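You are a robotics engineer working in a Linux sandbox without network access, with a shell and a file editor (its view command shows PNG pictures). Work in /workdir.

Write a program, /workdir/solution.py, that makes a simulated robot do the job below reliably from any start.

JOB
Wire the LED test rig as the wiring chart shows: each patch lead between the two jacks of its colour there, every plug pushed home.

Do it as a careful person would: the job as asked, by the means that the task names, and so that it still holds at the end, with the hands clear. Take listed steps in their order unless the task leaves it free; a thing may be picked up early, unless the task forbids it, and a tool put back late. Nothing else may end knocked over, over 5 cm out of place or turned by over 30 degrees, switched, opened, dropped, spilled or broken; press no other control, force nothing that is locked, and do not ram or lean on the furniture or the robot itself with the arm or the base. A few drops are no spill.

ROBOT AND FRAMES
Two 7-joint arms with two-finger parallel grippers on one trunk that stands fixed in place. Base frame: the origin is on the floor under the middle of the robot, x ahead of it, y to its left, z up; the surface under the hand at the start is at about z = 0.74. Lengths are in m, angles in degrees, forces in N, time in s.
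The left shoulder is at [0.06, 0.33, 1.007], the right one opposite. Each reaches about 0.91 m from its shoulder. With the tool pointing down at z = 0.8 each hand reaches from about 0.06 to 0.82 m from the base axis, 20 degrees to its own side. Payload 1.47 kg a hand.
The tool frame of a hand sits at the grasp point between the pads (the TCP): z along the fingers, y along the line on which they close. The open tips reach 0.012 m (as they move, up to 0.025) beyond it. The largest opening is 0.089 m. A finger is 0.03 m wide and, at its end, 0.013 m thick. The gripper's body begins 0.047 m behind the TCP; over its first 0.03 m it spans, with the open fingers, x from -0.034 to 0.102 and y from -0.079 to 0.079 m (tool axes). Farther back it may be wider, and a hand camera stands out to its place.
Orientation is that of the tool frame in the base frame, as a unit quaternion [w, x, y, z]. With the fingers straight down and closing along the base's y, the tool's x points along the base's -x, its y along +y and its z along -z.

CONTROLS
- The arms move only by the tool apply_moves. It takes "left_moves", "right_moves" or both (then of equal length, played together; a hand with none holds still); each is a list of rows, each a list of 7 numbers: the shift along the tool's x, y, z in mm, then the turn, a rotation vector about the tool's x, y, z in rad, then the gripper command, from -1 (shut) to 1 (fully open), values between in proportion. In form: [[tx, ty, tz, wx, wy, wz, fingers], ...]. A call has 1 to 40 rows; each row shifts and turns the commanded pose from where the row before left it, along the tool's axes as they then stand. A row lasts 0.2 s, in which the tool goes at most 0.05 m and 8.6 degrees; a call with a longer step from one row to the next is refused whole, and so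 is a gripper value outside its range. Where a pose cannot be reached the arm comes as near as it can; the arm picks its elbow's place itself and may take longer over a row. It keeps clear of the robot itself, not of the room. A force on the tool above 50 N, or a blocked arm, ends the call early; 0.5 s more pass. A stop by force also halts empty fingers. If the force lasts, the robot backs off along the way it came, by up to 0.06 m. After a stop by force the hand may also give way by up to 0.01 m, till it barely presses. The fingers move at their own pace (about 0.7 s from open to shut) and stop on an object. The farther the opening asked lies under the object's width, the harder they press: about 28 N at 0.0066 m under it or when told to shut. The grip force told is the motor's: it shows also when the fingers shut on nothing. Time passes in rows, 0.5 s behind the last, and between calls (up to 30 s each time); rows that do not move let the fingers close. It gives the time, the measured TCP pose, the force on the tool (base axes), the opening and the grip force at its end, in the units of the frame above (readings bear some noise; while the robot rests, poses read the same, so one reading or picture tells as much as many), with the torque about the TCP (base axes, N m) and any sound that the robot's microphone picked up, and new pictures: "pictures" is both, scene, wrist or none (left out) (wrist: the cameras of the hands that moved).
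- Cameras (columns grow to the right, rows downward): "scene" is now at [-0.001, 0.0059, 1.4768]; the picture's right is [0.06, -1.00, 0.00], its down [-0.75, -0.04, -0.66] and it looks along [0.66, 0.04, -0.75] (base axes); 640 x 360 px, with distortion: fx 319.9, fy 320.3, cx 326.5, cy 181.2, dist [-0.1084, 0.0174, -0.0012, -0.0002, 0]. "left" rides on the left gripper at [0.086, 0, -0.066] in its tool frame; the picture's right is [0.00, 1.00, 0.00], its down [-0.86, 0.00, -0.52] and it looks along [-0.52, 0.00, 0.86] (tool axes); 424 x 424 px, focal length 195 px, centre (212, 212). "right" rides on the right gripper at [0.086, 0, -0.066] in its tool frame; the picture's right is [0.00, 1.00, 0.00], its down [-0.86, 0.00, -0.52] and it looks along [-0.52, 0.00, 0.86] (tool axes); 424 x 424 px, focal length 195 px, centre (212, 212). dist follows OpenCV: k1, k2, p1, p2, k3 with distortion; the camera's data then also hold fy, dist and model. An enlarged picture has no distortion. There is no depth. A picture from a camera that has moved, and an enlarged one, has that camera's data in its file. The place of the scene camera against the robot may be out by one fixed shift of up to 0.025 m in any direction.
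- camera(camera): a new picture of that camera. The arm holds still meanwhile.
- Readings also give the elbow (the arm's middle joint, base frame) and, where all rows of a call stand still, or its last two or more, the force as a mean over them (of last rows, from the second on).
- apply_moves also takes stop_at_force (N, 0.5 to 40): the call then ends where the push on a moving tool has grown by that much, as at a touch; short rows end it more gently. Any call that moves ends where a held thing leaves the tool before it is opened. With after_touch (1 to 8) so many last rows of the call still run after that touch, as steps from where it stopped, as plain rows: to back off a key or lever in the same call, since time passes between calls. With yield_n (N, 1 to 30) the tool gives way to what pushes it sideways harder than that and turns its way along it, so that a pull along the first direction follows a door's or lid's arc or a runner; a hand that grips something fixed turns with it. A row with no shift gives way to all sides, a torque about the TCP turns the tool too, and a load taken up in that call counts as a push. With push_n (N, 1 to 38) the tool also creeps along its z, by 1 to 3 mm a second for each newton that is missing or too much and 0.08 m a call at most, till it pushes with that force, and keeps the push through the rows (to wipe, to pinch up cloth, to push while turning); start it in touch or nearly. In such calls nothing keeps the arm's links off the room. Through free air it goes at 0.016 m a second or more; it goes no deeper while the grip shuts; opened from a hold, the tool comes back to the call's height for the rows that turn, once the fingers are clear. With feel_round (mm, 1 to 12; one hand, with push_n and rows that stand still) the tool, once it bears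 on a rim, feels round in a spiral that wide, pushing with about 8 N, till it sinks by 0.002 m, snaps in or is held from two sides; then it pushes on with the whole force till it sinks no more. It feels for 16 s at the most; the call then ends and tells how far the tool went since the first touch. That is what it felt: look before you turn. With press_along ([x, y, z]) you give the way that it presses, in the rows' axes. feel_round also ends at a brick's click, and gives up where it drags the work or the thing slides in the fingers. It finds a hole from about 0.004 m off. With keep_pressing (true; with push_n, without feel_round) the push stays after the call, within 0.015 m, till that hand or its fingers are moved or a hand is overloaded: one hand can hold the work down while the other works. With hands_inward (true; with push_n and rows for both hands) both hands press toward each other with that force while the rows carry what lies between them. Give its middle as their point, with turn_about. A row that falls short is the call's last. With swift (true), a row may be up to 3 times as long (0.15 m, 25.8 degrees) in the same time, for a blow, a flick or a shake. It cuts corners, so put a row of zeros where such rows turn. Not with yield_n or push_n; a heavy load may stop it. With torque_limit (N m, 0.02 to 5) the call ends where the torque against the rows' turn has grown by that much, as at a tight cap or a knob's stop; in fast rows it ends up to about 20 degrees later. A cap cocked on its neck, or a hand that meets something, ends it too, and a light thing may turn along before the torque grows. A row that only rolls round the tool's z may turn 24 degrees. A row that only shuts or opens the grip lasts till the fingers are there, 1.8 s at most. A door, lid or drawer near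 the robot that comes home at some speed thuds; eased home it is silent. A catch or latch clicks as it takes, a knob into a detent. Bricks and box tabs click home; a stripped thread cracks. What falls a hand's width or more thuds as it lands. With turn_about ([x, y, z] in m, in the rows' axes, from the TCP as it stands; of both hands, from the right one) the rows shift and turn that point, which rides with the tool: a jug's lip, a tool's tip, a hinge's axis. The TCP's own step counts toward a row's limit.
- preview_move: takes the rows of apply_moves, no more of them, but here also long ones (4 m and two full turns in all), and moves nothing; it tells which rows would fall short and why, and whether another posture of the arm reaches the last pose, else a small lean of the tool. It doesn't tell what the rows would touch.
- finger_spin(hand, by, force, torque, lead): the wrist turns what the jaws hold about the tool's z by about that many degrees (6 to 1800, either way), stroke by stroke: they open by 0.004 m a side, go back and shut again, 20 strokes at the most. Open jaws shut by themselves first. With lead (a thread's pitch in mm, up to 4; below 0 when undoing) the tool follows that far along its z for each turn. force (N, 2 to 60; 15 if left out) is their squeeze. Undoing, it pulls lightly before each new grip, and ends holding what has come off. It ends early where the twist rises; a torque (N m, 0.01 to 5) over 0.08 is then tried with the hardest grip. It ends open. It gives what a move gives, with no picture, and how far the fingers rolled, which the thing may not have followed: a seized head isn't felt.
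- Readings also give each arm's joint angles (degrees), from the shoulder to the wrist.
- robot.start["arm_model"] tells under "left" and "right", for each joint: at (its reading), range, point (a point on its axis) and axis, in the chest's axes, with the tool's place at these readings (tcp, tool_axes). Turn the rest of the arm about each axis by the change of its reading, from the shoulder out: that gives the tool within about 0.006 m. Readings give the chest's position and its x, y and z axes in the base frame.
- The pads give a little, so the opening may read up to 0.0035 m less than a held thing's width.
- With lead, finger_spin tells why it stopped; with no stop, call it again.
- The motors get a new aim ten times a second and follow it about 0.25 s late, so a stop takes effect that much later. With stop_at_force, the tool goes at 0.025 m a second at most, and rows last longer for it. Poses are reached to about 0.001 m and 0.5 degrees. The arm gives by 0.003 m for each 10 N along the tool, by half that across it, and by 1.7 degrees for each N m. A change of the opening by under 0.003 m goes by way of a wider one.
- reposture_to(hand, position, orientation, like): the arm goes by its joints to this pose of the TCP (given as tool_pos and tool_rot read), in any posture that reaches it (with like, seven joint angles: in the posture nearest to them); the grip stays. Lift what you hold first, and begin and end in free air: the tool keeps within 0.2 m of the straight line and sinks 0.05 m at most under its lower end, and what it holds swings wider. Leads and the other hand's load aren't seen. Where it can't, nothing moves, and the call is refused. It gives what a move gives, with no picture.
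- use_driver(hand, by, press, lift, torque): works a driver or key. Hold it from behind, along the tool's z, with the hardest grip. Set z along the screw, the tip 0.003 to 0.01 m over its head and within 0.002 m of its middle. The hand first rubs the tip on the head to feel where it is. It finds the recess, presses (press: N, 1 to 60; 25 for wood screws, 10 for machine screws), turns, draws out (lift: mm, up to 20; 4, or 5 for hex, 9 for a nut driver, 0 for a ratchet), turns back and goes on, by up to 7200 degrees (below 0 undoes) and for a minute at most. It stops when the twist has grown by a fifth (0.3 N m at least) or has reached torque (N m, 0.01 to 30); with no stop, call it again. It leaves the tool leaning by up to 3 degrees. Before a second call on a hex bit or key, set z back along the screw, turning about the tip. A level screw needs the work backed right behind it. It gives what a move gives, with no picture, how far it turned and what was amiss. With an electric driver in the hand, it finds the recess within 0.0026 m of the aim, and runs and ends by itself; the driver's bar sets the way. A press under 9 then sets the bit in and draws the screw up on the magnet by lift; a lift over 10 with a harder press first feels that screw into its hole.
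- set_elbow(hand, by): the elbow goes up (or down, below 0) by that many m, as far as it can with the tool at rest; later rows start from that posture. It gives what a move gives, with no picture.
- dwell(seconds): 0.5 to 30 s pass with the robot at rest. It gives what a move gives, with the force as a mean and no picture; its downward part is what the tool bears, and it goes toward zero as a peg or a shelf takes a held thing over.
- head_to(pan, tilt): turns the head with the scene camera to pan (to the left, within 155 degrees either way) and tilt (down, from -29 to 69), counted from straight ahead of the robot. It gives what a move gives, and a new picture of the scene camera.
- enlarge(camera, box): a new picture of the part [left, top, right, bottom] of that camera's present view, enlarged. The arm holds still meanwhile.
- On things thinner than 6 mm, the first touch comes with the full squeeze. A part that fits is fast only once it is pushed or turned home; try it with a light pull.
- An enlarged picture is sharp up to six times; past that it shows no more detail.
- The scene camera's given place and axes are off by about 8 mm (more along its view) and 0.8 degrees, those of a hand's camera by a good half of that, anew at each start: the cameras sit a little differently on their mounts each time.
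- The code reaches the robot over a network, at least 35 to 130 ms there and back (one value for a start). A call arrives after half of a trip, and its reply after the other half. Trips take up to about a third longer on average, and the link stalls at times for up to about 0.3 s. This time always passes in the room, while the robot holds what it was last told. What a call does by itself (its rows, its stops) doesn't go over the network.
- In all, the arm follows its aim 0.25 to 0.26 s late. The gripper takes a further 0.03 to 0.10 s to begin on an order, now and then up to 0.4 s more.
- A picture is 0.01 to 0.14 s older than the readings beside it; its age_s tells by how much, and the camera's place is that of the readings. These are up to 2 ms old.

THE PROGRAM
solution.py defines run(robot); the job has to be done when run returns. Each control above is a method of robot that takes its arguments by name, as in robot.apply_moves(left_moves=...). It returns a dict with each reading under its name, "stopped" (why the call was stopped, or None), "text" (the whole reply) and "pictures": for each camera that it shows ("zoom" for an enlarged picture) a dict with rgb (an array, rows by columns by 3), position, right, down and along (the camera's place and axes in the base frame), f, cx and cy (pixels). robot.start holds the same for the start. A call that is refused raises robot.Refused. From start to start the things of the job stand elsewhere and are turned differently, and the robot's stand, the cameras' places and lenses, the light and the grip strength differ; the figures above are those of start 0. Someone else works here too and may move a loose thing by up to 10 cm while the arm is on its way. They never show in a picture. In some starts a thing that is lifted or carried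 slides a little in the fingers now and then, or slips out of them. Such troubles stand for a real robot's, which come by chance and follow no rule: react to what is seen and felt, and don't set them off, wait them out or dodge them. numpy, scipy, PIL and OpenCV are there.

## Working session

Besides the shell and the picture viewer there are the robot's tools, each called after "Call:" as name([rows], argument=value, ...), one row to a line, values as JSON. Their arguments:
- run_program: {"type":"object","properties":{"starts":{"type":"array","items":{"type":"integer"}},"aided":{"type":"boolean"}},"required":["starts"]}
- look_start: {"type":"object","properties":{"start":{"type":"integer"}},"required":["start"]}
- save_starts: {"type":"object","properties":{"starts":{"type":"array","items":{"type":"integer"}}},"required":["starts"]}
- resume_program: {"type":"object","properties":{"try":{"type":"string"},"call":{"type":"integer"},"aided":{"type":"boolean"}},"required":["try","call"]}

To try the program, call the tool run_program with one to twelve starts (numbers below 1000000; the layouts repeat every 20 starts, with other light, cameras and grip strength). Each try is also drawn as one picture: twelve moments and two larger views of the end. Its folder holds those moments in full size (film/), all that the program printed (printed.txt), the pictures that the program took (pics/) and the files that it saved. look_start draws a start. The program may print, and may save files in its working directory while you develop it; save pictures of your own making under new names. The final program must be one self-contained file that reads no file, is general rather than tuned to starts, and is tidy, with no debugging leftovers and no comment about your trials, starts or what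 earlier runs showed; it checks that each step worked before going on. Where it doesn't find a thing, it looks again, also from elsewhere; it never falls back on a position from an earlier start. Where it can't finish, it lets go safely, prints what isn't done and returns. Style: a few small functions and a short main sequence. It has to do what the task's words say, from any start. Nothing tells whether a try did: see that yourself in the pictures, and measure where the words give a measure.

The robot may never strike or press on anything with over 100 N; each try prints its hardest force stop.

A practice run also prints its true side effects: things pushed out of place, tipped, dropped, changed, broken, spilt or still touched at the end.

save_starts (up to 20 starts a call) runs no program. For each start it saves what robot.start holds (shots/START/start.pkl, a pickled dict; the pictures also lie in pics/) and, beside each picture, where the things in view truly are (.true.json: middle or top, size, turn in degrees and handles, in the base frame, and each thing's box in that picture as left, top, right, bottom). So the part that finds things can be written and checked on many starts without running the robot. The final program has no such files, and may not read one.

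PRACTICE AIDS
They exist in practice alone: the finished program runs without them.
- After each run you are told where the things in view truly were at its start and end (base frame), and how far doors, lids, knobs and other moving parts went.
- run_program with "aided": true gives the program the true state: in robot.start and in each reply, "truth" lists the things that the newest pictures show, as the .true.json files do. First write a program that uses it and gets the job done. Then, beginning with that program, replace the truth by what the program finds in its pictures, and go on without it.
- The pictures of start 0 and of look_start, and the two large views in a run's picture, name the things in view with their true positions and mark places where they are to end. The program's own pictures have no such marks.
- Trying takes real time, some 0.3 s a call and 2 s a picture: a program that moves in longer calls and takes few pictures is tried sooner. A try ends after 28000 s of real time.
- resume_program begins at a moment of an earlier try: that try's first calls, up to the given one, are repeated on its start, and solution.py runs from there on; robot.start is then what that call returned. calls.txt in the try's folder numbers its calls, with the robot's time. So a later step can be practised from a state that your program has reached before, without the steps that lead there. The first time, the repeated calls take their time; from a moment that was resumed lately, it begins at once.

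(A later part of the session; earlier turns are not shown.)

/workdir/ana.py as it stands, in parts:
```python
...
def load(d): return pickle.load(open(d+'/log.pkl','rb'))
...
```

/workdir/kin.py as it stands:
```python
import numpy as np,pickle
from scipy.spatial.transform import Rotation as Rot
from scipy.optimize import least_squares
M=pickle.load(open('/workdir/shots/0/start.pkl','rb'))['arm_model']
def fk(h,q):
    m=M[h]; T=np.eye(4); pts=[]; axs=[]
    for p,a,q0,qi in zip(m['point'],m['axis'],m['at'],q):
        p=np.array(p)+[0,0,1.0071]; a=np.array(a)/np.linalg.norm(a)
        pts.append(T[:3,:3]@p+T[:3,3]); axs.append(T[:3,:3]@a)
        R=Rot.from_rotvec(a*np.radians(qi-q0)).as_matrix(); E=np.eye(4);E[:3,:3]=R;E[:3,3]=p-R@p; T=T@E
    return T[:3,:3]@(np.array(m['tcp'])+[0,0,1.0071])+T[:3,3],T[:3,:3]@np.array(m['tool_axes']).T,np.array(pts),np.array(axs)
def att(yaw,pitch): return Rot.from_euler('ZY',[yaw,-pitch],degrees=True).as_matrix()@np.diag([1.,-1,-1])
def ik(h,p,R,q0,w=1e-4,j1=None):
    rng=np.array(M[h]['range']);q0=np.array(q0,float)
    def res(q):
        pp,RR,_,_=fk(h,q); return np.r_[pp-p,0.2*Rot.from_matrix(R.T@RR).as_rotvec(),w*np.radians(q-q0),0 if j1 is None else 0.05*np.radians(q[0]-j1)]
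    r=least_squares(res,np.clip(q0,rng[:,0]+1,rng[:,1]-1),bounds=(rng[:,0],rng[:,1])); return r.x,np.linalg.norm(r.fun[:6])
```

```bash
cd /workdir && ls runs | tail -8; python3 rep.py runs/022_*; cat inj.py; cat dbg.py
```

```text
021_start23
021_start24
021_start25
021_start26
021_start27
021_start28
022_start14
022_start16
== runs/022_start14 down [2, 3, 1, 1, 0, 1, 0, -1, 1, 0, 1, 1, -1, 0, 0] tip [-18, -18, -18, -18, -18, -17, -18, -18]
   131 ('red', 0) inject ('drop', 0, 5)
   137 ('red', 0) setback the red plug slipped in the fingers
   143 ('red', 0) setback a grasp was not found
   154 ('red', 0) setback a grasp was not found
   156 ('red', 0) event ('start over', 'red')
   160 r ('red', 0) heard: pop
   161 r ('red', 0) right hand out of re(row 36: the arm is stretched; short by 0.004 m and 2.0 degrees)
   162 r ('red', 0) right hand out of re(row 1: the arm is stretched; short by 0.01 m and 5.0 degrees)
   163 r ('red', 0) right hand out of re(row 1: the arm is stretched; short by 0.009 m and 6.0 degrees)
   174 ('red', 4) event ('right', 180, 0, -0.002, array([ -94., -160.,  -41.]), -92, array([-100.,  -50.,  -41.]))
   185 ('red', 4) inject ('drop', 3, 30)
   217 ('red', 0) setback a grasp was not found
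   246 ('blue', 1) event ('left', 0, -25.0, 0.008, array([-171.,  238.,  -41.]), 140, array([-160.,  200.,  -41.]))
   276 ('blue', 1) inject ('drop', 4, 18)
   276 ('blue', 1) setback the blue plug slipped in the fingers
   335 ('yellow', 5) inject ('half', 5)
   340 ('yellow', 5) home ('yellow', 5, 0.75, 8)
   341 ('yellow', 5) home ('yellow', 5, 0.77, 10)
   345 ('yellow', 5) home ('yellow', 5, 0.89, 8)
   349 ('yellow', 5) home ('yellow', 5, 0.72, 11)
   353 ('yellow', 5) home ('yellow', 5, 0.7, 12)
   357 ('yellow', 5) home ('yellow', 5, 0.72, 9)
   357 ('yellow', 5) event ('doubt', 5)
   360 r ('yellow', 5) SLID [3.2 1.3 1.7] tilt 4 F [-0.3, 1.2, 1.2] z 0.824
   391 ('yellow', 6) home ('yellow', 5, 0.94, 6)
   392 ('yellow', 6) home ('yellow', 5, 0.95, 6)
   396 ('yellow', 6) home ('yellow', 5, 0.93, 5)
   400 ('yellow', 6) home ('yellow', 5, 0.89, 5)
   404 ('yellow', 6) home ('yellow', 5, 0.94, 7)
   408 ('yellow', 6) home ('yellow', 5, 0.97, 5)
== runs/022_start16 down [3, 1, 4, 1, -1, 1, 1, 0, 0, 1, 0, 10, 1, 2, -1, 0, -1, 0, -1, 0, 17, 0, 0] tip [-17, -17, -17, -18, -18, -14, -15, -18, -17, -17]
   68 ('green', 2) inject ('half', 2)
   73 ('green', 2) home ('green', 2, 0.91, 12)
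   74 ('green', 2) home ('green', 2, 0.93, 12)
   78 ('green', 2) home ('green', 2, 0.94, 12)
   82 ('green', 2) home ('green', 2, 0.91, 12)
   86 ('green', 2) home ('green', 2, 0.95, 12)
   90 ('green', 2) home ('green', 2, 0.93, 11)
   90 ('green', 2) event ('doubt', 2)
   93 l ('green', 2) SLID [ 2.  -0.1 -3.6] tilt 1 F [0.0, -1.2, -0.1] z 0.822
   148 ('red', 4) inject ('drop', 1, 19)
   148 ('red', 4) setback the red plug slipped in the fingers
   168 ('red', 4) inject ('drop', 3, 18)
   168 ('red', 4) setback the red plug slipped in the fingers
   253 ('blue', 3) inject ('drop', 0, 3)
   257 ('blue', 3) setback the blue plug slipped in the fingers
   287 ('blue', 3) setback a grasp was not found
   289 ('blue', 3) setback a grasp was not found
   300 ('blue', 3) setback a grasp was not found
   302 ('blue', 3) event ('start over', 'blue')
   306 l ('blue', 3) heard: pop
   308 l ('blue', 3) left hand out of rea(row 1: the arm is stretched; short by 0.005 m and 2.0 degrees)
   309 l ('blue', 3) left hand out of rea(row 1: the arm is stretched; short by 0.009 m and 4.0 degrees)
   342 ('blue', 1) event ('left', 0, 0, 0.0, array([-56., 199., -41.]), 133, array([-100.,  200.,  -41.]))
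   406 ('yellow', 5) setback the yellow plug did not go in
   430 ('yellow', 5) event ('replan', 1, array([1., 0., 3.]), array([0.2, 1. , 0. ]))
   436 ('yellow', 5) event ('left', 0, 0, -0.004, array([-128.,   71.,  -38.]), 76, array([-130.,   70.,  -41.]))
   444 ('yellow', 5) event ('replan', 2, array([-0., -1.,  1.]), array([ 0.2,  1. , -0. ]))
   451 ('yellow', 5) event ('left', 0, -25.0, -0.005, array([-128.,   70.,  -38.]), 77, array([-130.,   70.,  -41.]))
   460 ('yellow', 5) event ('replan', 3, array([ 1.,  1., -1.]), array([ 0.2,  1. , -0. ]))
   464 ('yellow', 5) setback the yellow plug could not be taken


# ---- fault injection (development only)
_F = {}
_play, _push_home, _run2, _pick = Hand.play, push_home, run, pick
def pick(grasp, rig, colour, plug):
    held = _pick(grasp, rig, colour, plug)
    _F["picks"] += 1
    if held is not None and _F["picks"] in _F["drops"]:
        _F["countdown"] = int(_F["rng"].integers(3, 30))
    return held
def play(self, rows, **options):
    if _F.get("countdown") is not None and self.opening == 0 and not options:
        if _F["countdown"] < len(rows) - 2:
            k, _F["countdown"] = _F["countdown"], None
            moves = self.moves(rows[:40])
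            for row in moves[self.name + "_moves"][k:k + 3]:
                row[6] = -0.5
            self.reply = self.robot.apply_moves(**moves)
            self.reply = self.robot.apply_moves(**self.moves([[0] * 6] * 3))
            NOTE("inject", info=("drop", k, len(rows)))
            return True
        _F["countdown"] -= len(rows) - 2
    return _play(self, rows, **options)
Hand.play = play
def push_home(hand, rig, number, held):
    _F["pushes"] += 1
    _F["countdown"] = None
    if _F["pushes"] in _F["half"]:
        hand.glide(at_jack(hand, rig, number, held, -0.008 * UP), step=0.0015, stop_at_force=16)
        NOTE("inject", info=("half", number))
        return True
    return _push_home(hand, rig, number, held)
def run(robot):
    rng = np.random.default_rng(int(abs(robot.start["pictures"]["scene"]["f"]) * 1000))
    _F.update(rng=rng, picks=0, pushes=0, drops=set(rng.choice(np.arange(1, 11), 3, replace=False)), half={int(rng.integers(1, 9))})
    _run2(robot)


import pickle, traceback
_LOG = []
def _plain(v):
    if isinstance(v, View): return {"view": dict(rgb=None, f=v.f, middle=v.middle, position=v.position, axes=v.axes, balance=v.balance)}
    if isinstance(v, (Plug, Pose)): return tuple(v)
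    if isinstance(v, list): return [_plain(x) for x in v]
    return v
def NOTE(tag, **kw):
    _LOG.append(("note", tag, {k: _plain(v) for k, v in kw.items()}))
class _Logger:
    def __init__(self, robot):
        self._r, self.start, self.Refused = robot, robot.start, robot.Refused
        _LOG.append(("start", {}, robot.start))
    def __getattr__(self, name):
        def call(**kw):
            try:
                r = getattr(self._r, name)(**kw)
            except self._r.Refused as e:
                _LOG.append(("refused", (name, kw), str(e))); raise
            _LOG.append((name, kw, r)); return r
        return call
_run = run
def run(robot):
    try:
        _run(_Logger(robot))
    except Exception:
        traceback.print_exc(limit=-3)
    finally:
        pickle.dump(_LOG, open("log.pkl", "wb"))
```

```bash
cd /workdir && cat rep.py; python3 ana.py runs/022_start14 355 420 b | cut -c1-200; ls runs/022_start14; cat runs/022_start14/printed.txt
```

```text
import sys,numpy as np
from ana import load,extra,short
from scipy.spatial.transform import Rotation
np.set_printoptions(precision=1,suppress=True,linewidth=220)
def qR(q): w,x,y,z=q; return Rotation.from_quat([x,y,z,w]).as_matrix()
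def report(d):
    n=0; job=None; held=None; ref=None; out=[]; downs=[]; tips=[]; seen={}; hold=False
    for e in load(d):
        if e[0] not in('note','start','refused'): n+=1
        if e[0]=='refused': out.append(f'{n} REFUSED {e[1][0]} {e[2][:150]}')
        if e[0]=='note':
            k=e[2]
            if e[1]=='job': job=k['info']; ref=None
            elif e[1]=='down': ref=None; downs.append(round(k['err'][2]*1000))
            elif e[1]=='entered': tips.append(round(k['tip'][2]*1000))
            elif e[1]=='learned':
                i=k['info']
                if i[3]>0.2 or abs(i[2][2]-787.2)>1: out.append(f'{n} learned {i}')
            elif e[1] in('setback','felt','event','home','inject'): out.append(f"{n} {job} {e[1]} {k.get('info',k.get('tip',0)*1000)}")
        r=e[2] if e[0] in('apply_moves','reposture_to') else None
        if r:
            kw=e[1]; h=kw.get('hand') or ('left' if 'left_moves' in kw else 'right')
            x=[short(l) for l in extra(r)]; x=[l[:20]+l[l.find('(row'):][:70] if '(row' in l else l for l in x if l!='heard: snap' and not l.endswith('touch')]
            if x: out.append(f"{n} {h[0]} {job} {' | '.join(x)[:230]}")
            F=np.linalg.norm(r[h+'_ft_force'])
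            if F>5 and not kw.get('stop_at_force') and not kw.get('push_n'): out.append(f'{n} {h[0]} {job} force {r[h+"_ft_force"]}')
            P=np.array(r[h+'_tool_pos']); R=qR(r[h+'_tool_rot'])
            if job and r[h+'_grasp_force']>5 and 0.01<r[h+'_gripper_width']<0.015:
                tr=[t for t in r.get('truth',[]) if t['name']==job[0]+' banana plug' and np.linalg.norm(t['centre']-P)<0.06]
                if tr:
                    c=R.T@(tr[0]['centre']-P)*1000
                    if ref is None: ref=c
                    if np.linalg.norm(c-ref)>2.0: out.append(f"{n} {h[0]} {job} SLID {c-ref} tilt {tr[0]['tilt']} F {r[h+'_ft_force']} z {P[2]:.3f}"); ref=c
        if e[0] not in('note','refused'):
            for t in e[2].get('truth',[]):
                if 'plug' in t['name'] or 'lead' in t['name'] or 'centre' not in t: continue
                L=seen.setdefault(t['name'],[])
                if L and min(np.linalg.norm(np.array(t['centre'])-c) for c in L)>0.005 and 'capacitor' not in t['name']: out.append(f"{n} MOVED {t['name']} {L[-1]} -> {t['centre']}")
                L.append(t['centre'])
    print('==',d,'down',downs,'tip',tips)
    for l in out[:30]: print('  ',l)
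for d in sys.argv[1:]: report(d)
   # 357 home ('yellow', 5, 0.72, 9)
   # 357 event ('doubt', 5)
361 app r 21  stop_=16 t697 [ 622 -120  817] F [0 0 0] w13.4 STOP 13: touch
   # 367 job ('yellow', 6)
   # 372 examined 0.96
   # 375 down [ 0.8 -1.2 -0.5]
   # 379 refit (array([-0.9,  0. , 26.8]), 65.2)
   # 385 dab [ 0.3  0.5 -5.6]
386 app r 19  stop_=16 t744 [ 622 -187  814] F [ 0 -1  1] w12.6 heard: snap STOP 16: touch
   # 386 entered [  0.8   0.4 -17.8]
   # 391 home ('yellow', 5, 0.94, 6)
   # 392 home ('yellow', 5, 0.95, 6)
   # 396 home ('yellow', 5, 0.93, 5)
   # 400 home ('yellow', 5, 0.89, 5)
   # 404 home ('yellow', 5, 0.94, 7)
   # 408 home ('yellow', 5, 0.97, 5)
   # 408 event ('doubt', 5)
412 app r 21  stop_=16 t813 [ 624 -120  817] F [1 1 0] w13.1 heard: snap STOP 12: touch
   # 417 home ('green', 7, 0.75, 4)
   # 419 job ('red', 0)
   # 420 event ('right', 0, 0, 0.023, array([ -59., -116.,  -41.]), -125, array([-100., -140.,  -41.]))
calls.txt
film
film.png
log.pkl
pics
printed.txt
solution.py
Trying again: the red plug slipped in the fingers.
Trying again: a grasp was not found.
Trying again: a grasp was not found.
Trying again: a grasp was not found.
Trying again: the blue plug slipped in the fingers.
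All four leads are plugged in.
```

```bash
cd /workdir && python3 ana.py runs/022_start16 368 470 b | cut -c1-200; cat pic.py
```

```text
   # 373 job ('yellow', 5)
   # 378 examined 0.95
381 app l 7  stop_=5 t690 [548 129 772] F [ 0 -1  2] w21.9 STOP 7: touch
   # 381 down [0.5 0.2 2.1]
   # 385 refit (array([ 0.2,  0. , 27.6]), 64.8)
   # 391 dab [ 0.5 -0.3 -6.2]
392 app l 19  stop_=16 t712 [ 622 -110  818] F [1 1 2] w12.4 STOP 15: touch
   # 392 entered [  0.7  -0.3 -13.7]
   # 395 refit (array([ 0.2, -0. , 27.6]), 65.1)
   # 401 dab [ 0.3 -0.2 -5.4]
402 app l 19  stop_=16 t732 [ 622 -110  816] F [ 0 -1  3] w12.4 STOP 15: touch
   # 402 entered [  0.4  -0.2 -15.2]
406 app l 12  stop_=3 t745 [516  23 772] F [0 0 2] w13.1 STOP 11: touch
   # 406 setback the yellow plug did not go in
   # 421 job ('yellow', 5)
   # 426 examined 0.94
   # 429 down [-0.4  0.1 -0.5]
   # 430 event ('replan', 1, array([1., 0., 3.]), array([0.2, 1. , 0. ]))
   # 436 event ('left', 0, 0, -0.004, array([-128.,   71.,  -38.]), 76, array([-130.,   70.,  -41.]))
   # 440 examined 0.94
   # 443 down [0.6 1.2 0.1]
   # 444 event ('replan', 2, array([-0., -1.,  1.]), array([ 0.2,  1. , -0. ]))
   # 451 event ('left', 0, -25.0, -0.005, array([-128.,   70.,  -38.]), 77, array([-130.,   70.,  -41.]))
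   # 455 examined 0.93
   # 459 down [-1.  -0.7 -0.8]
   # 460 event ('replan', 3, array([ 1.,  1., -1.]), array([ 0.2,  1. , -0. ]))
   # 464 setback the yellow plug could not be taken
   # 466 job ('yellow', 6)
# pic.py RUN n1 n2 ... : montage of the pictures returned by calls n (or the next one with a picture)
import sys,cv2,numpy as np
from ana import load
L=load(sys.argv[1]); n=0; P={}
for e in L:
    if e[0] in('note','start','refused'): continue
    n+=1
    if e[2].get('pictures'): P[n]=list(e[2]['pictures'].values())[0]['rgb']
want=sys.argv[2:]; ims=[]
for w in want:
    ks=[k for k in P if int(w.split('-')[0])<=k<=int(w.split('-')[1])] if '-' in w else [min(k for k in P if k>=int(w))]
    for k in ks:
        im=P[k]; im=cv2.resize(im,(im.shape[1]*330//im.shape[0],330),interpolation=cv2.INTER_AREA); im=np.ascontiguousarray(im); cv2.putText(im,str(k),(2,14),0,0.5,(255,255,0),1); ims.append(im)
rows=[[]]
for im in ims:
    if sum(i.shape[1] for i in rows[-1])+im.shape[1]>1400 and rows[-1]: rows.append([])
    rows[-1].append(im)
W=max(sum(i.shape[1] for i in r) for r in rows)
cv2.imwrite('viz/m.png',np.vstack([np.pad(np.hstack(r),((0,0),(0,W-sum(i.shape[1] for i in r)),(0,0))) for r in rows])[...,::-1])
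```

```bash
cd /workdir && python3 ana.py runs/022_start16 384 470 | cut -c1-180 | head -120; python3 pic.py runs/022_start16 385 395 407-426 440 455
```

```text
384 app l 17  t696 [ 553 -112  852] F [0 0 0] w13.3 [ 95  57 -45 115  44 -27  17] wz890
   # 385 hold
   # 385 refit (array([ 0.2,  0. , 27.6]), 64.8)
386 app l 7  t698 [ 621 -110  849] F [0 0 0] w13.3 [ 83  60 -43 105  37 -24  18] wz888
387 app l 6  t700 [ 621 -110  837] F [0 0 0] w13.3 [ 82  62 -42 104  38 -26  18] wz876
388 app l 3  t701 [ 622 -109  838] F [-1  0  0] w13.3 [ 82  62 -42 104  38 -24  18] wz879
389 app l 3  t703 [ 622 -110  838] F [0 0 0] w13.3 [ 82  62 -42 104  37 -26  18] wz877
390 app l 3  t704 [ 622 -111  838] F [0 0 0] w13.3 [ 82  62 -42 104  38 -25  18] wz877
391 app l 20  stop_=5 t708 [ 622 -111  826] F [2 0 4] w12.4 [ 81  64 -41 103  38 -26  18] wz865
   # 391 dab [ 0.5 -0.3 -6.2]
392 app l 19  stop_=16 t712 [ 622 -110  818] F [1 1 2] w12.4 [ 80  64 -40 102  38 -28  19] wz855 STOP 15: touch
   # 392 entered [  0.7  -0.3 -13.7]
393 app l 11  t715 [ 621 -112  851] F [ 0  0 -1] w12.4 [ 83  60 -43 104  38 -23  16] wz894
394 app l 6  t716 [ 554 -111  853] F [ 0  0 -1] w12.4 [ 94  57 -45 115  45 -26  15] wz893
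   # 395 hold
   # 395 refit (array([ 0.2, -0. , 27.6]), 65.1)
396 app l 7  t718 [ 620 -110  845] F [1 0 0] w12.4 [ 82  60 -41 105  37 -26  17] wz882
397 app l 5  t720 [ 621 -109  839] F [0 0 0] w12.4 [ 82  62 -41 104  38 -26  17] wz877
398 app l 3  t721 [ 622 -110  838] F [ 0 -1  0] w12.4 [ 82  62 -41 104  38 -26  17] wz876
399 app l 3  t722 [ 622 -110  838] F [ 0  0 -1] w12.4 [ 81  61 -41 104  38 -25  17] wz877
400 app l 3  t724 [ 622 -110  837] F [0 1 0] w12.4 [ 82  62 -41 104  38 -26  17] wz876
401 app l 20  stop_=5 t728 [ 622 -110  826] F [ 2 -1  2] w12.4 [ 81  64 -41 103  39 -27  18] wz862
   # 401 dab [ 0.3 -0.2 -5.4]
402 app l 19  stop_=16 t732 [ 622 -110  816] F [ 0 -1  3] w12.4 [ 81  65 -40 102  39 -27  18] wz852 STOP 15: touch
   # 402 entered [  0.4  -0.2 -15.2]
403 app l 11  t734 [ 622 -111  852] F [ 0  0 -2] w13.1 [ 82  60 -42 104  38 -24  16] wz892
404 app l 9  t737 [ 623 -110  876] F [0 0 1] w13.1 [ 83  57 -44 106  38 -22  15] wz916
405 app l 23  t742 [515  25 799] F [-1  0  1] w13.1 [ 33  40  10  89 -26  72 -35] wz1049
406 app l 12  stop_=3 t745 [516  23 772] F [0 0 2] w13.1 [ 34  42  10  89 -27  69 -34] wz1022 STOP 11: touch
   # 406 setback the yellow plug did not go in
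407 app l 3  t746 [516  23 772] F [-1  0  0] w21.5 [ 34  42  10  89 -27  69 -34] wz1023
408 app l 7  t748 [515 -16 853] F [0 0 0] w21.5 [ 37  41  11  78 -24  82 -36] wz1103
409 app l 17  t752 [449 205 989] F [0 0 0] w21.5 [ 17 -10   5 123  -7  70 -66] wz1238
410 rep l 0  t754 [ 380  420 1020] F [0 0 0] w21.5 [  -5  -29   -9  135   -4   74 -101] wz1267
   # 412 scan
413 app r 11  t758 [ 528 -156  999] F [0 0 0] w22.2 [  5 -13  12 135  28  31 -43] wz1182
415 rep r 0  t760 [ 379 -421 1020] F [0 0 1] w22.2 [  -4  -29  -10  135   -5   74 -101] wz1267
   # 415 scan
416 app r 15  t764 [519   4 996] F [0 0 1] w22.2 [ -7   1  45 122 -25  31  42] wz1180
418 rep r 0  t768 [ 380 -420 1020] F [0 0 1] w22.2 [  -5  -29   -9  135   -4   74 -102] wz1266
   # 418 scan
419 app l 13  t773 [525  87 999] F [ 0  0 -1] w21.5 [  7  -9  19 132  22  27 -31] wz1177
421 rep l 0  t775 [ 380  421 1020] F [0 0 0] w21.5 [  -6  -29   -8  135   -4   74 -101] wz1267
   # 421 scan
   # 421 job ('yellow', 5)
423 app l 17  t779 [518  36 853] F [ 1  0 -1] w21.5 [ 17  20  14 113   7  44 -75] wz1093
425 app l 7  t782 [515  26 829] F [-1  0  0] w21.5 [ 38  34   4  94 -25  69 -45] wz1076
   # 426 examined 0.94
427 app l 4  t783 [516  25 793] F [1 0 0] w21.5 [ 38  36   4  96 -28  63 -46] wz1039
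428 app l 3  t784 [516  26 791] F [ 1 -1  0] w21.5 [ 38  36   4  96 -28  62 -46] wz1037
429 app l 7  stop_=5 t786 [515  25 773] F [-1  0 -1] w21.5 [ 38  38   4  97 -28  61 -45] wz1020
   # 429 down [-0.4  0.1 -0.5]
430 app l 3  t788 [515  25 773] F [ 1 -1  0] w18.5 [ 38  38   4  97 -28  61 -45] wz1020
   # 430 event ('replan', 1, array([1., 0., 3.]), array([0.2, 1. , 0. ]))
431 app l 3  t789 [515  25 773] F [ 0 -1  0] w21.8 [ 38  38   4  97 -28  61 -45] wz1020
432 app l 7  t791 [506 -12 856] F [0 0 0] w21.8 [ 41  34   6  89 -26  73 -47] wz1102
433 app l 17  t795 [443 202 988] F [1 0 0] w21.8 [ 24 -12  -1 126  -9  68 -78] wz1235
434 rep l 0  t797 [ 381  419 1020] F [0 0 0] w21.8 [  -4  -29   -9  135   -5   74 -101] wz1266
   # 436 event ('left', 0, 0, -0.004, array([-128.,   71.,  -38.]), 76, array([-130.,   70.,  -41.]))
437 app l 17  t802 [521  39 856] F [0 0 0] w21.8 [ 18  20  13 111   7  47 -80] wz1097
439 app l 7  t804 [514  25 830] F [-1 -1  0] w21.8 [ 39  32   3  96 -26  66 -48] wz1075
   # 440 examined 0.94
441 app l 6  t806 [517  36 790] F [0 0 0] w21.8 [ 23  28  11 111  -8  42 -65] wz1037
442 app l 3  t808 [518  35 787] F [-1  0 -1] w21.8 [ 23  29  11 111  -8  42 -64] wz1034
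443 app l 7  stop_=5 t810 [518  36 770] F [-1  0  0] w21.8 [ 23  31  10 111  -8  39 -65] wz1017
   # 443 down [0.6 1.2 0.1]
444 app l 3  t811 [518  36 770] F [0 0 1] w18.7 [ 23  31  10 111  -8  39 -65] wz1017
   # 444 event ('replan', 2, array([-0., -1.,  1.]), array([ 0.2,  1. , -0. ]))
445 app l 3  t812 [518  36 770] F [ 0 -1  1] w22.4 [ 23  31  10 111  -8  39 -65] wz1017
446 app l 7  t814 [518  36 861] F [ 0 -1 -1] w22.4 [ 21  21  12 108  -6  51 -66] wz1108
447 app l 15  t818 [450 229 988] F [0 0 0] w22.4 [ 10 -13   4 128   1  66 -90] wz1235
448 rep l 0  t819 [ 380  420 1020] F [ 0 -1 -1] w22.4 [  -4  -29   -9  135   -4   74 -101] wz1267
   # 451 event ('left', 0, -25.0, -0.005, array([-128.,   70.,  -38.]), 77, array([-130.,   70.,  -41.]))
452 app l 17  t823 [514  38 854] F [0 0 0] w22.4 [ 18  20  13 113   7  45 -78] wz1095
454 app l 7  t825 [518  26 831] F [0 0 1] w22.4 [ 39  33   3  94 -25  68 -48] wz1077
   # 455 examined 0.93
456 app l 4  t827 [517  25 791] F [-2  0  0] w22.4 [ 40  37   3  96 -27  63 -46] wz1036
457 app l 3  t828 [517  26 791] F [0 0 0] w22.4 [ 39  36   3  96 -27  63 -46] wz1038
458 app l 3  t830 [516  25 790] F [0 0 1] w22.4 [ 39  37   3  95 -27  63 -46] wz1036
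459 app l 7  stop_=5 t831 [515  25 772] F [0 0 0] w22.4 [ 39  39   3  96 -27  61 -45] wz1018
   # 459 down [-1.  -0.7 -0.8]
460 app l 3  t833 [515  24 772] F [0 0 0] w18.9 [ 39  38   3  96 -27  61 -45] wz1018
   # 460 event ('replan', 3, array([ 1.,  1., -1.]), array([ 0.2,  1. , -0. ]))
461 app l 3  t834 [515  24 772] F [ 0 -1 -1] w22.0 [ 39  38   3  96 -27  61 -45] wz1018
462 app l 7  t836 [507 -11 851] F [-1  0  1] w22.5 [ 42  35   5  88 -25  73 -47] wz1097
463 app l 17  t840 [443 203 992] F [1 0 0] w22.5 [ 26 -13  -2 126 -10  68 -77] wz1239
464 rep l 0  t842 [ 380  420 1021] F [-1  0  0] w22.5 [  -5  -29   -9  135   -4   74 -101] wz1267
   # 464 setback the yellow plug could not be taken
   # 466 scan
   # 466 job ('yellow', 6)
468 app r 15  t846 [ 451 -202  855] F [0 0 0] w22.2 [ -6  -7  24 148   6  29  -8] wz1085
470 app r 7  t848 [ 463 -195  828] F [0 0 0] w22.2 [ -4  24  26 111 -10  73   6] wz1084
```

View /workdir/viz/m.png

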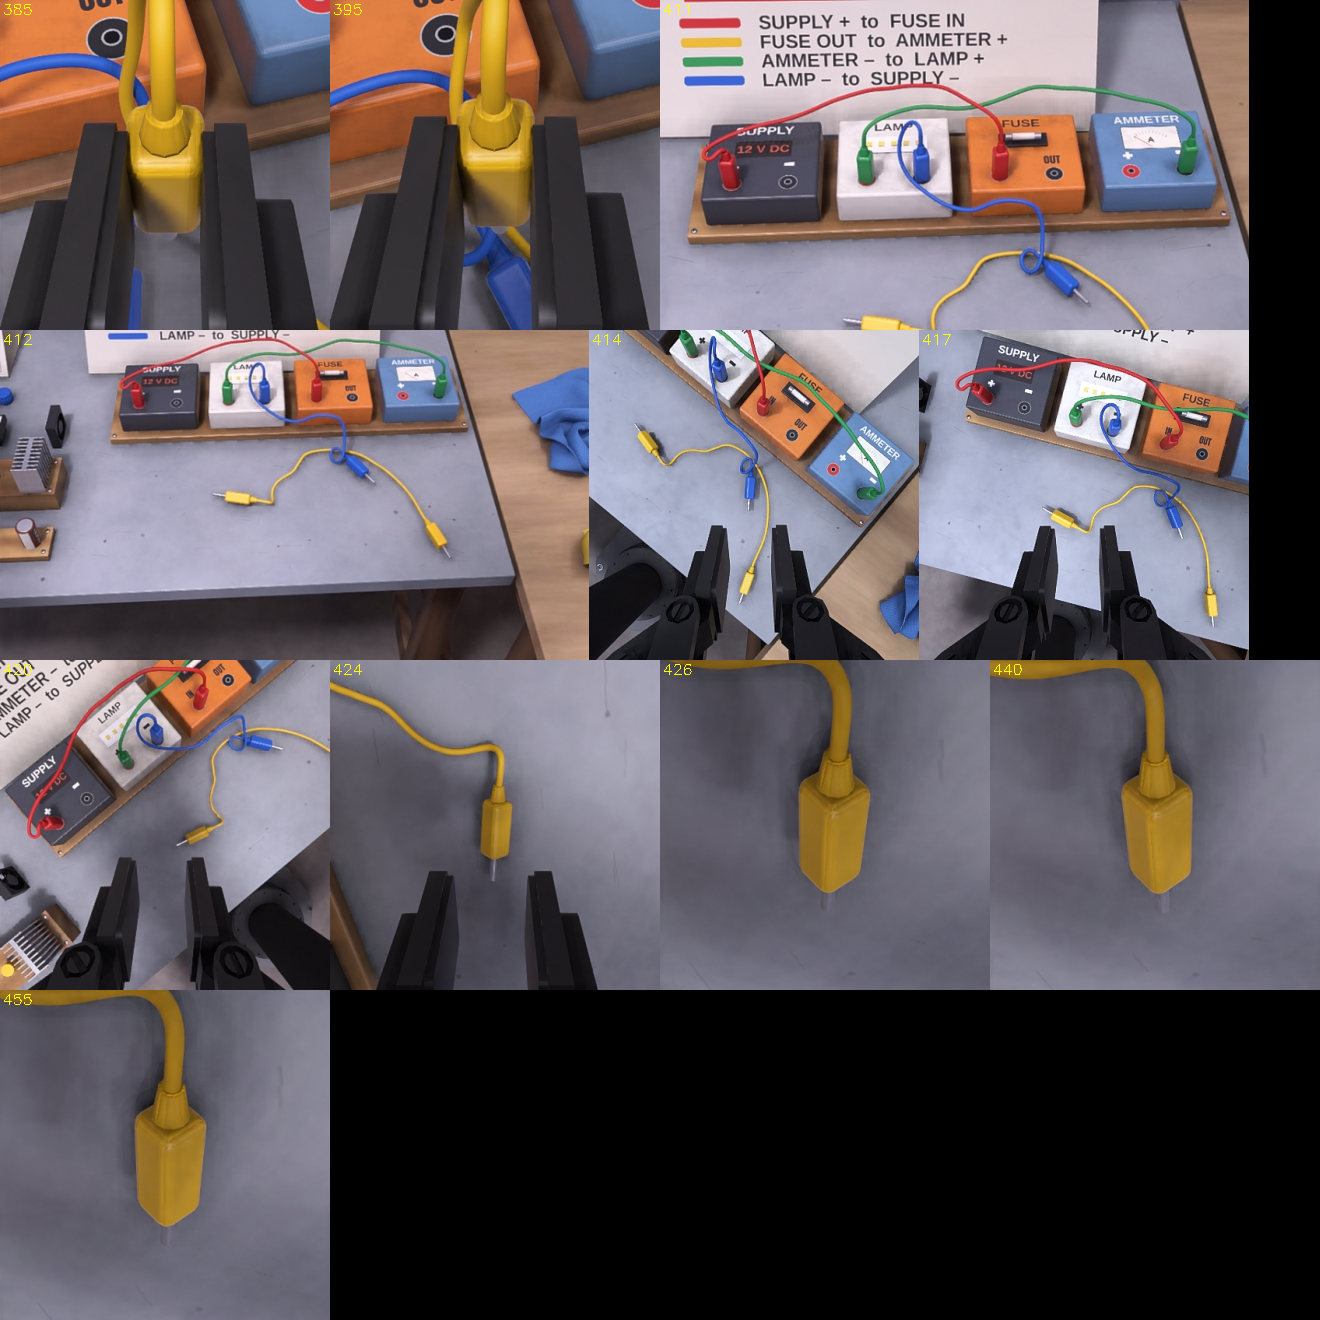

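```bash
cd /workdir && cat > snaps.py <<'EOF'
import glob,numpy as np,collections
from ana import load
C=collections.Counter(); W=[]
for d in sorted(glob.glob('runs/01[4-9]_*')+glob.glob('runs/02*_*')):
    try: L=load(d)
    except Exception as e: continue
    last=None
    for e in L:
        if e[0]=='apply_moves':
            last=e[2]; h='left' if 'left_moves' in e[1] else 'right'
            if e[1][h+'_moves'][0][6]==-1 and e[2][h+'_gripper_width']>0.002: W.append(round(e[2][h+'_gripper_width']*2000)/2)
        if e[0]=='note' and e[1]=='entered':
            s='snap' in last['text']; z=round(e[2]['tip'][2]*1000)
            C[(s,z)]+=1
            if not s: print(d,z,last['stopped'])
print(sorted(C.items())); print(sorted(collections.Counter(W).items()))
EOF
python3 snaps.py; cat ed.py; sed -n 1,15p ana.py
```

```text
runs/019_start14 -15 stopped in row 14 (left hand): the force on the tool changed by as much as was asked; the commanded pose now lies on the row's line, as far along as the tool got
runs/020_start17 -13 stopped in row 12 (right hand): the force on the tool changed by as much as was asked; the commanded pose now lies on the row's line, as far along as the tool got
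runs/021_start22 -9 stopped in row 14 (left hand): the force on the tool changed by as much as was asked; the commanded pose now lies on the row's line, as far along as the tool got
runs/022_start16 -14 stopped in row 15 (left hand): the force on the tool changed by as much as was asked; the commanded pose now lies on the row's line, as far along as the tool got
runs/022_start16 -15 stopped in row 15 (left hand): the force on the tool changed by as much as was asked; the commanded pose now lies on the row's line, as far along as the tool got
[((False, -15), 2), ((False, -14), 1), ((False, -13), 1), ((False, -9), 1), ((True, -19), 11), ((True, -18), 99), ((True, -17), 43), ((True, -16), 4), ((True, -15), 1), ((True, -14), 2)]
[(2.0, 1), (12.5, 431), (13.0, 1501), (13.5, 408), (14.0, 8), (18.5, 2), (19.0, 1), (22.0, 1)]
def sub(f,a,b,n=1):
    s=open(f).read(); assert s.count(a)>=1,(f,a)
    if n==1: assert s.count(a)==1,(f,a,s.count(a))
    open(f,'w').write(s.replace(a,b))
def between(f,a,b,new):
    s=open(f).read(); i=s.index(a); j=s.index(b,i) if b else len(s); open(f,'w').write(s[:i]+new+s[j:])
P1,P2,P3='p1_vision.py','p2_robot.py','p3_job.py'
import pickle,sys,numpy as np,cv2,re
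from kin import fk
np.set_printoptions(precision=1,suppress=True,linewidth=220)
def load(d): return pickle.load(open(d+'/log.pkl','rb'))
def extra(r): return [l for l in r['text'].split('\n') if not l.startswith(('left_','right_','time','chest','head','left joints','right joints','hardest','stops so'))]
def lowest(h,q):
    p,R,P,A=fk(h,q); return P[5]
def short(x):
    x=re.sub(r'the force on the tool changed by as much as was asked.*','touch',x); x=re.sub(r' \((left|right) hand\)','',x)
    return x.replace('stopped in row','STOP')[:130]
def dump(d,a=0,b=10**6,brief=False):
    n=0
    for e in load(d):
        if e[0] not in('note','start','refused'): n+=1
        if not a<=n<=b: continue
```

```bash
cd /workdir && python3 rep.py runs/021_start22 runs/020_start17 runs/019_start14 | cut -c1-200
```

```text
== runs/021_start22 down [2, 4, 1, 0, -1, -1, 0, 0, 0, -1] tip [-17, -17, -17, -9, -14, -16, -18, -18, -18]
   9 l None left hand out of rea(row 6: the arm is stretched; short by 0.007 m and 3.0 degrees)
   135 l ('red', 0) SLID [-3.6 -0.4  0. ] tilt 6 F [-0.3, 0.2, 0.5] z 0.846
   230 l ('yellow', 5) SLID [-3.3  0.8 -0.6] tilt 14 F [0.6, -0.5, 0.4] z 0.851
   234 ('yellow', 5) setback the yellow plug slipped in the fingers
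   289 ('yellow', 6) home ('green', 7, 0.63, 5)
   290 ('yellow', 6) home ('green', 7, 0.69, 4)
   294 ('yellow', 6) home ('green', 7, 0.6, 1)
   295 l ('yellow', 6) left hand out of rea(row 21: the arm would meet the other arm; short by 0.021 m and 3
== runs/020_start17 down [0, 4, 0, -1, -1, 0, 1, 1, 0, -1, -1, -1, 0, -1, 0] tip [-13, -17, -18, -16, -18, -18, -18, -18]
   56 l ('green', 2) SLID [-2.6  1.   0.3] tilt 3 F [0.5, 1.0, 0.7] z 0.832
   61 ('green', 2) inject ('half', 2)
   66 ('green', 2) home ('green', 2, 0.92, 12)
   67 ('green', 2) home ('green', 2, 0.91, 13)
   71 ('green', 2) home ('green', 2, 0.89, 12)
   75 ('green', 2) home ('green', 2, 0.89, 11)
   79 ('green', 2) home ('green', 2, 0.89, 10)
   83 ('green', 2) home ('green', 2, 0.9, 10)
   83 ('green', 2) event ('doubt', 2)
   86 l ('green', 2) SLID [-0.4  0.4  4.7] tilt 3 F [0.5, -1.2, 0.3] z 0.827
   117 r ('green', 7) SLID [-5.7 -0.8 -1.1] tilt 31 F [0.4, 1.0, -0.9] z 0.852
   121 ('green', 7) setback the green plug slipped in the fingers
   147 r ('green', 7) SLID [ 1.5  1.7 -0.1] tilt 5 F [-1.4, 0.1, 1.6] z 0.815
   153 ('green', 7) setback the green plug slipped in the fingers
   266 ('blue', 3) inject ('drop', 9, 18)
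   266 ('blue', 3) setback the blue plug slipped in the fingers
   284 ('blue', 1) inject ('drop', 11, 15)
   284 ('blue', 1) setback the blue plug slipped in the fingers
   327 ('blue', 1) event ('left', 180, 25.0, 0.015, array([-97., 249., -41.]), 140, array([-100.,  220.,  -41.]))
   356 ('blue', 1) inject ('drop', 1, 5)
   357 ('blue', 1) setback the blue plug slipped in the fingers
== runs/019_start14 down [1, 3, 0, 0, 0, 1, 0, 1, 1, 0, 1, 0, -1, 1] tip [-18, -19, -18, -18, -15, -17, -18]
   144 ('red', 0) inject ('drop', 0, 6)
   148 ('red', 0) setback the red plug slipped in the fingers
   151 l ('red', 0) left hand out of rea(row 6: the arm would meet the robot's body; short by 0.006 m and 
   155 ('red', 0) event ('left', 0, 0, -0.002, array([0. , 0.2, 0. ]), array([-0.1,  0.2, -0. ]))
   158 l ('red', 0) left hand out of rea(row 5: the arm is stretched; short by 0.005 m and 7.0 degrees)
   167 ('red', 0) inject ('drop', 3, 15)
   184 ('red', 0) event ('left', 0, 0, 0.009, array([-0. ,  0.2, -0. ]), array([-0.1,  0.2, -0. ]))
   199 l ('red', 0) STOP 7: the force on the tool passed its limit at 73 N (the readings are from after the stop); the commanded pose is now the measu
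   199 l ('red', 0) force [12.3, -17.4, -9.8]
   200 l ('red', 0) stopped: the force on the tool passed its limit at 56 N (the readings are from after the stop); the commanded pose is now the meas
   200 l ('red', 0) force [16.9, -24.5, -13.4]
   201 ('red', 0) home ('red', 4, 0.51, -2)
   201 ('red', 0) home ('green', 2, 0.69, 0)
   202 l ('red', 0) heard: thud
   204 ('red', 0) home ('red', 4, 0.69, -4)
   232 ('blue', 3) home ('red', 4, 0.79, 6)
   235 ('blue', 3) home ('red', 4, 0.63, -2)
   249 ('blue', 1) event ('left', 0, -25.0, 0.015, array([-0.2,  0.2, -0. ]), array([-0.2,  0.2, -0. ]))
   266 ('blue', 1) home ('red', 4, 0.8, 8)
   269 ('blue', 1) home ('red', 4, 0.67, -4)
   287 ('blue', 1) inject ('drop', 4, 18)
   287 ('blue', 1) setback the blue plug slipped in the fingers
   290 l ('blue', 1) left hand out of rea(row 7: the arm would meet the robot's body; short by 0.006 m and 
   292 ('blue', 1) home ('red', 4, 0.8, 6)
   295 ('blue', 1) home ('red', 4, 0.63, -4)
   353 ('blue', 1) home ('red', 4, 0.8, 6)
   356 ('blue', 1) home ('red', 4, 0.63, -2)
   376 ('yellow', 5) inject ('half', 5)
   381 ('yellow', 5) home ('red', 4, 0.81, 6)
   381 ('yellow', 5) home ('yellow', 5, 0.93, 6)
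```

```bash
cd /workdir && python3 ana.py runs/021_start22 128 160 | cut -c1-170; python3 ana.py runs/021_start22 286 300 | cut -c1-220; python3 pic.py runs/021_start22 128-150 289-300
```

```text
128 app l 3  t224 [486  60 790] F [0 0 0] w22.1 [ 23  39  16  92 -17  75  -7] wz1045
129 app l 3  t226 [486  59 788] F [0 0 0] w22.1 [ 23  40  16  91 -17  76  -7] wz1044
130 app l 7  stop_=5 t228 [486  59 770] F [0 1 0] w22.1 [ 23  41  16  92 -17  73  -7] wz1026
   # 130 down [-0.2 -0.2 -0.7]
131 app l 3  t229 [486  59 770] F [0 0 0] w13.5 [ 23  41  16  92 -17  73  -7] wz1026
132 app l 5  t231 [487  59 820] F [-1  0  0] w13.5 [ 23  37  16  91 -16  79  -8] wz1075
133 app l 16  t235 [501  68 852] F [ 0  1 -1] w12.7 [110  64 -70 153   1 -45  69] wz931
   # 134 hold
   # 134 refit (array([-0.6, -0. , 25.9]), 69.1)
135 app l 7  t237 [573  68 846] F [0 0 0] w12.7 [ 96  72 -67 140   2 -48  70] wz909
136 app l 6  t239 [572  68 834] F [-1  1  1] w12.7 [ 96  74 -66 140   4 -48  70] wz897
137 app l 17  stop_=5 t241 [572  68 833] F [1 0 2] w12.7 [ 96  74 -65 140   5 -49  70] wz896 STOP 7: touch
   # 137 dab [-0.   0.1  3.5]
138 app l 3  t242 [573  68 834] F [0 1 0] w12.7 [ 95  73 -66 140   4 -48  70] wz899
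139 app l 3  t243 [574  69 834] F [ 0  1 -1] w12.7 [ 95  73 -66 139   4 -48  70] wz899
140 app l 3  t245 [574  68 834] F [0 0 0] w12.7 [ 95  74 -65 139   4 -49  70] wz897
141 app l 3  t246 [574  68 834] F [ 0  0 -1] w12.7 [ 96  74 -66 139   4 -48  70] wz898
142 app l 18  stop_=5 t250 [576  67 827] F [ 1  0 -2] w12.7 [ 95  74 -64 138   6 -49  70] wz889 STOP 15: touch
   # 142 dab [ 3.3 -0.9 -3.4]
143 app l 21  stop_=16 t253 [575  67 821] F [ 0 -1  0] w12.7 [ 95  76 -63 138   8 -49  70] wz881 STOP 14: touch
   # 143 entered [ 3.1 -1.  -8.7]
144 app l 10  t256 [572  68 850] F [-1  1  0] w12.7 [ 96  68 -67 141   2 -47  67] wz915
145 app l 6  t257 [502  69 851] F [0 0 0] w12.7 [110  68 -66 153   9 -47  68] wz912
   # 146 hold
   # 146 refit (array([-1.1, -0. , 24.5]), 70.5)
147 app l 7  t260 [575  67 844] F [0 0 0] w12.7 [ 96  73 -66 140   5 -48  69] wz902
148 app l 6  t262 [574  67 833] F [0 0 0] w12.7 [ 96  75 -64 139   8 -49  69] wz889
149 app l 3  t263 [574  68 834] F [1 0 0] w12.7 [ 96  74 -65 139   7 -49  69] wz892
150 app l 3  t264 [573  68 834] F [ 1  0 -1] w12.7 [ 95  75 -64 139   8 -49  69] wz889
151 app l 3  t265 [574  68 833] F [ 0  0 -1] w12.7 [ 95  74 -64 139   7 -49  69] wz891
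152 app l 17  stop_=5 t267 [573  68 831] F [-1 -1  0] w12.7 [ 95  74 -64 139   7 -49  69] wz889 STOP 7: touch
   # 152 dab [-0.9  0.1  1. ]
153 app l 4  t269 [576  68 834] F [0 0 0] w12.7 [ 95  74 -64 139   7 -49  69] wz889
154 app l 3  t270 [576  67 834] F [0 0 0] w12.7 [ 95  75 -64 139   8 -49  68] wz889
155 app l 3  t271 [575  68 833] F [1 0 0] w12.7 [ 95  74 -64 139   7 -49  68] wz891
156 app l 3  t272 [575  67 833] F [ 0 -1 -1] w12.7 [ 95  75 -64 139   8 -49  68] wz888
157 app l 17  stop_=5 t274 [575  68 833] F [ 0 -1  0] w12.7 [ 95  75 -64 139   8 -49  68] wz888 STOP 7: touch
   # 157 dab [ 1.5 -0.1  3.5]
158 app l 4  t276 [571  68 832] F [ 0 -1 -1] w12.7 [ 95  74 -64 140   7 -49  68] wz889
159 app l 3  t277 [572  67 834] F [0 0 0] w12.7 [ 96  74 -64 139   8 -49  68] wz889
160 app l 3  t278 [572  67 834] F [ 0  0 -1] w12.7 [ 96  74 -64 139   8 -49  68] wz889
286 app r 7  t517 [ 491 -287  851] F [0 1 0] w22.1 [ 54  40 -44 166   2 -78  30] wz894
287 app r 13  t520 [ 437 -354  991] F [0 0 0] w22.1 [  82  -31  -62  124  138  -56 -143] wz1242
288 rep r 0  t524 [ 380 -420 1020] F [ 0 -1  1] w22.1 [  -6  -29   -8  135   -4   74 -102] wz1267
   # 289 home ('green', 7, 0.63, 5)
   # 290 home ('green', 7, 0.69, 4)
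291 app l 19  t530 [ 428 -168  946] F [1 0 0] w22.3 [106  46 -50 133  19 -54  28] wz923
293 app l 15  t534 [405 128 990] F [0 1 0] w22.3 [ 122  -40  -63  126  127  -56 -139] wz1237
294 rep l 0  t538 [ 380  420 1020] F [ 0 -1  0] w22.3 [  -5  -29   -9  135   -5   74 -101] wz1267
   # 294 home ('green', 7, 0.6, 1)
295 app l 23  t545 [ 383 -266  950] F [0 0 1] w22.3 [109  36 -41 104 -90  41 136] wz1056 left hand out of reach, approached as far as the arm can: row 21 (row 21: the arm would meet the other arm; short by 0.021 m and 3
297 app l 17  t549 [380  76 991] F [0 1 1] w22.3 [100 -44 -48 144 -58  60  66] wz1200
298 rep l 0  t553 [ 380  420 1020] F [0 0 0] w22.3 [  -5  -29   -9  135   -4   74 -101] wz1267
```

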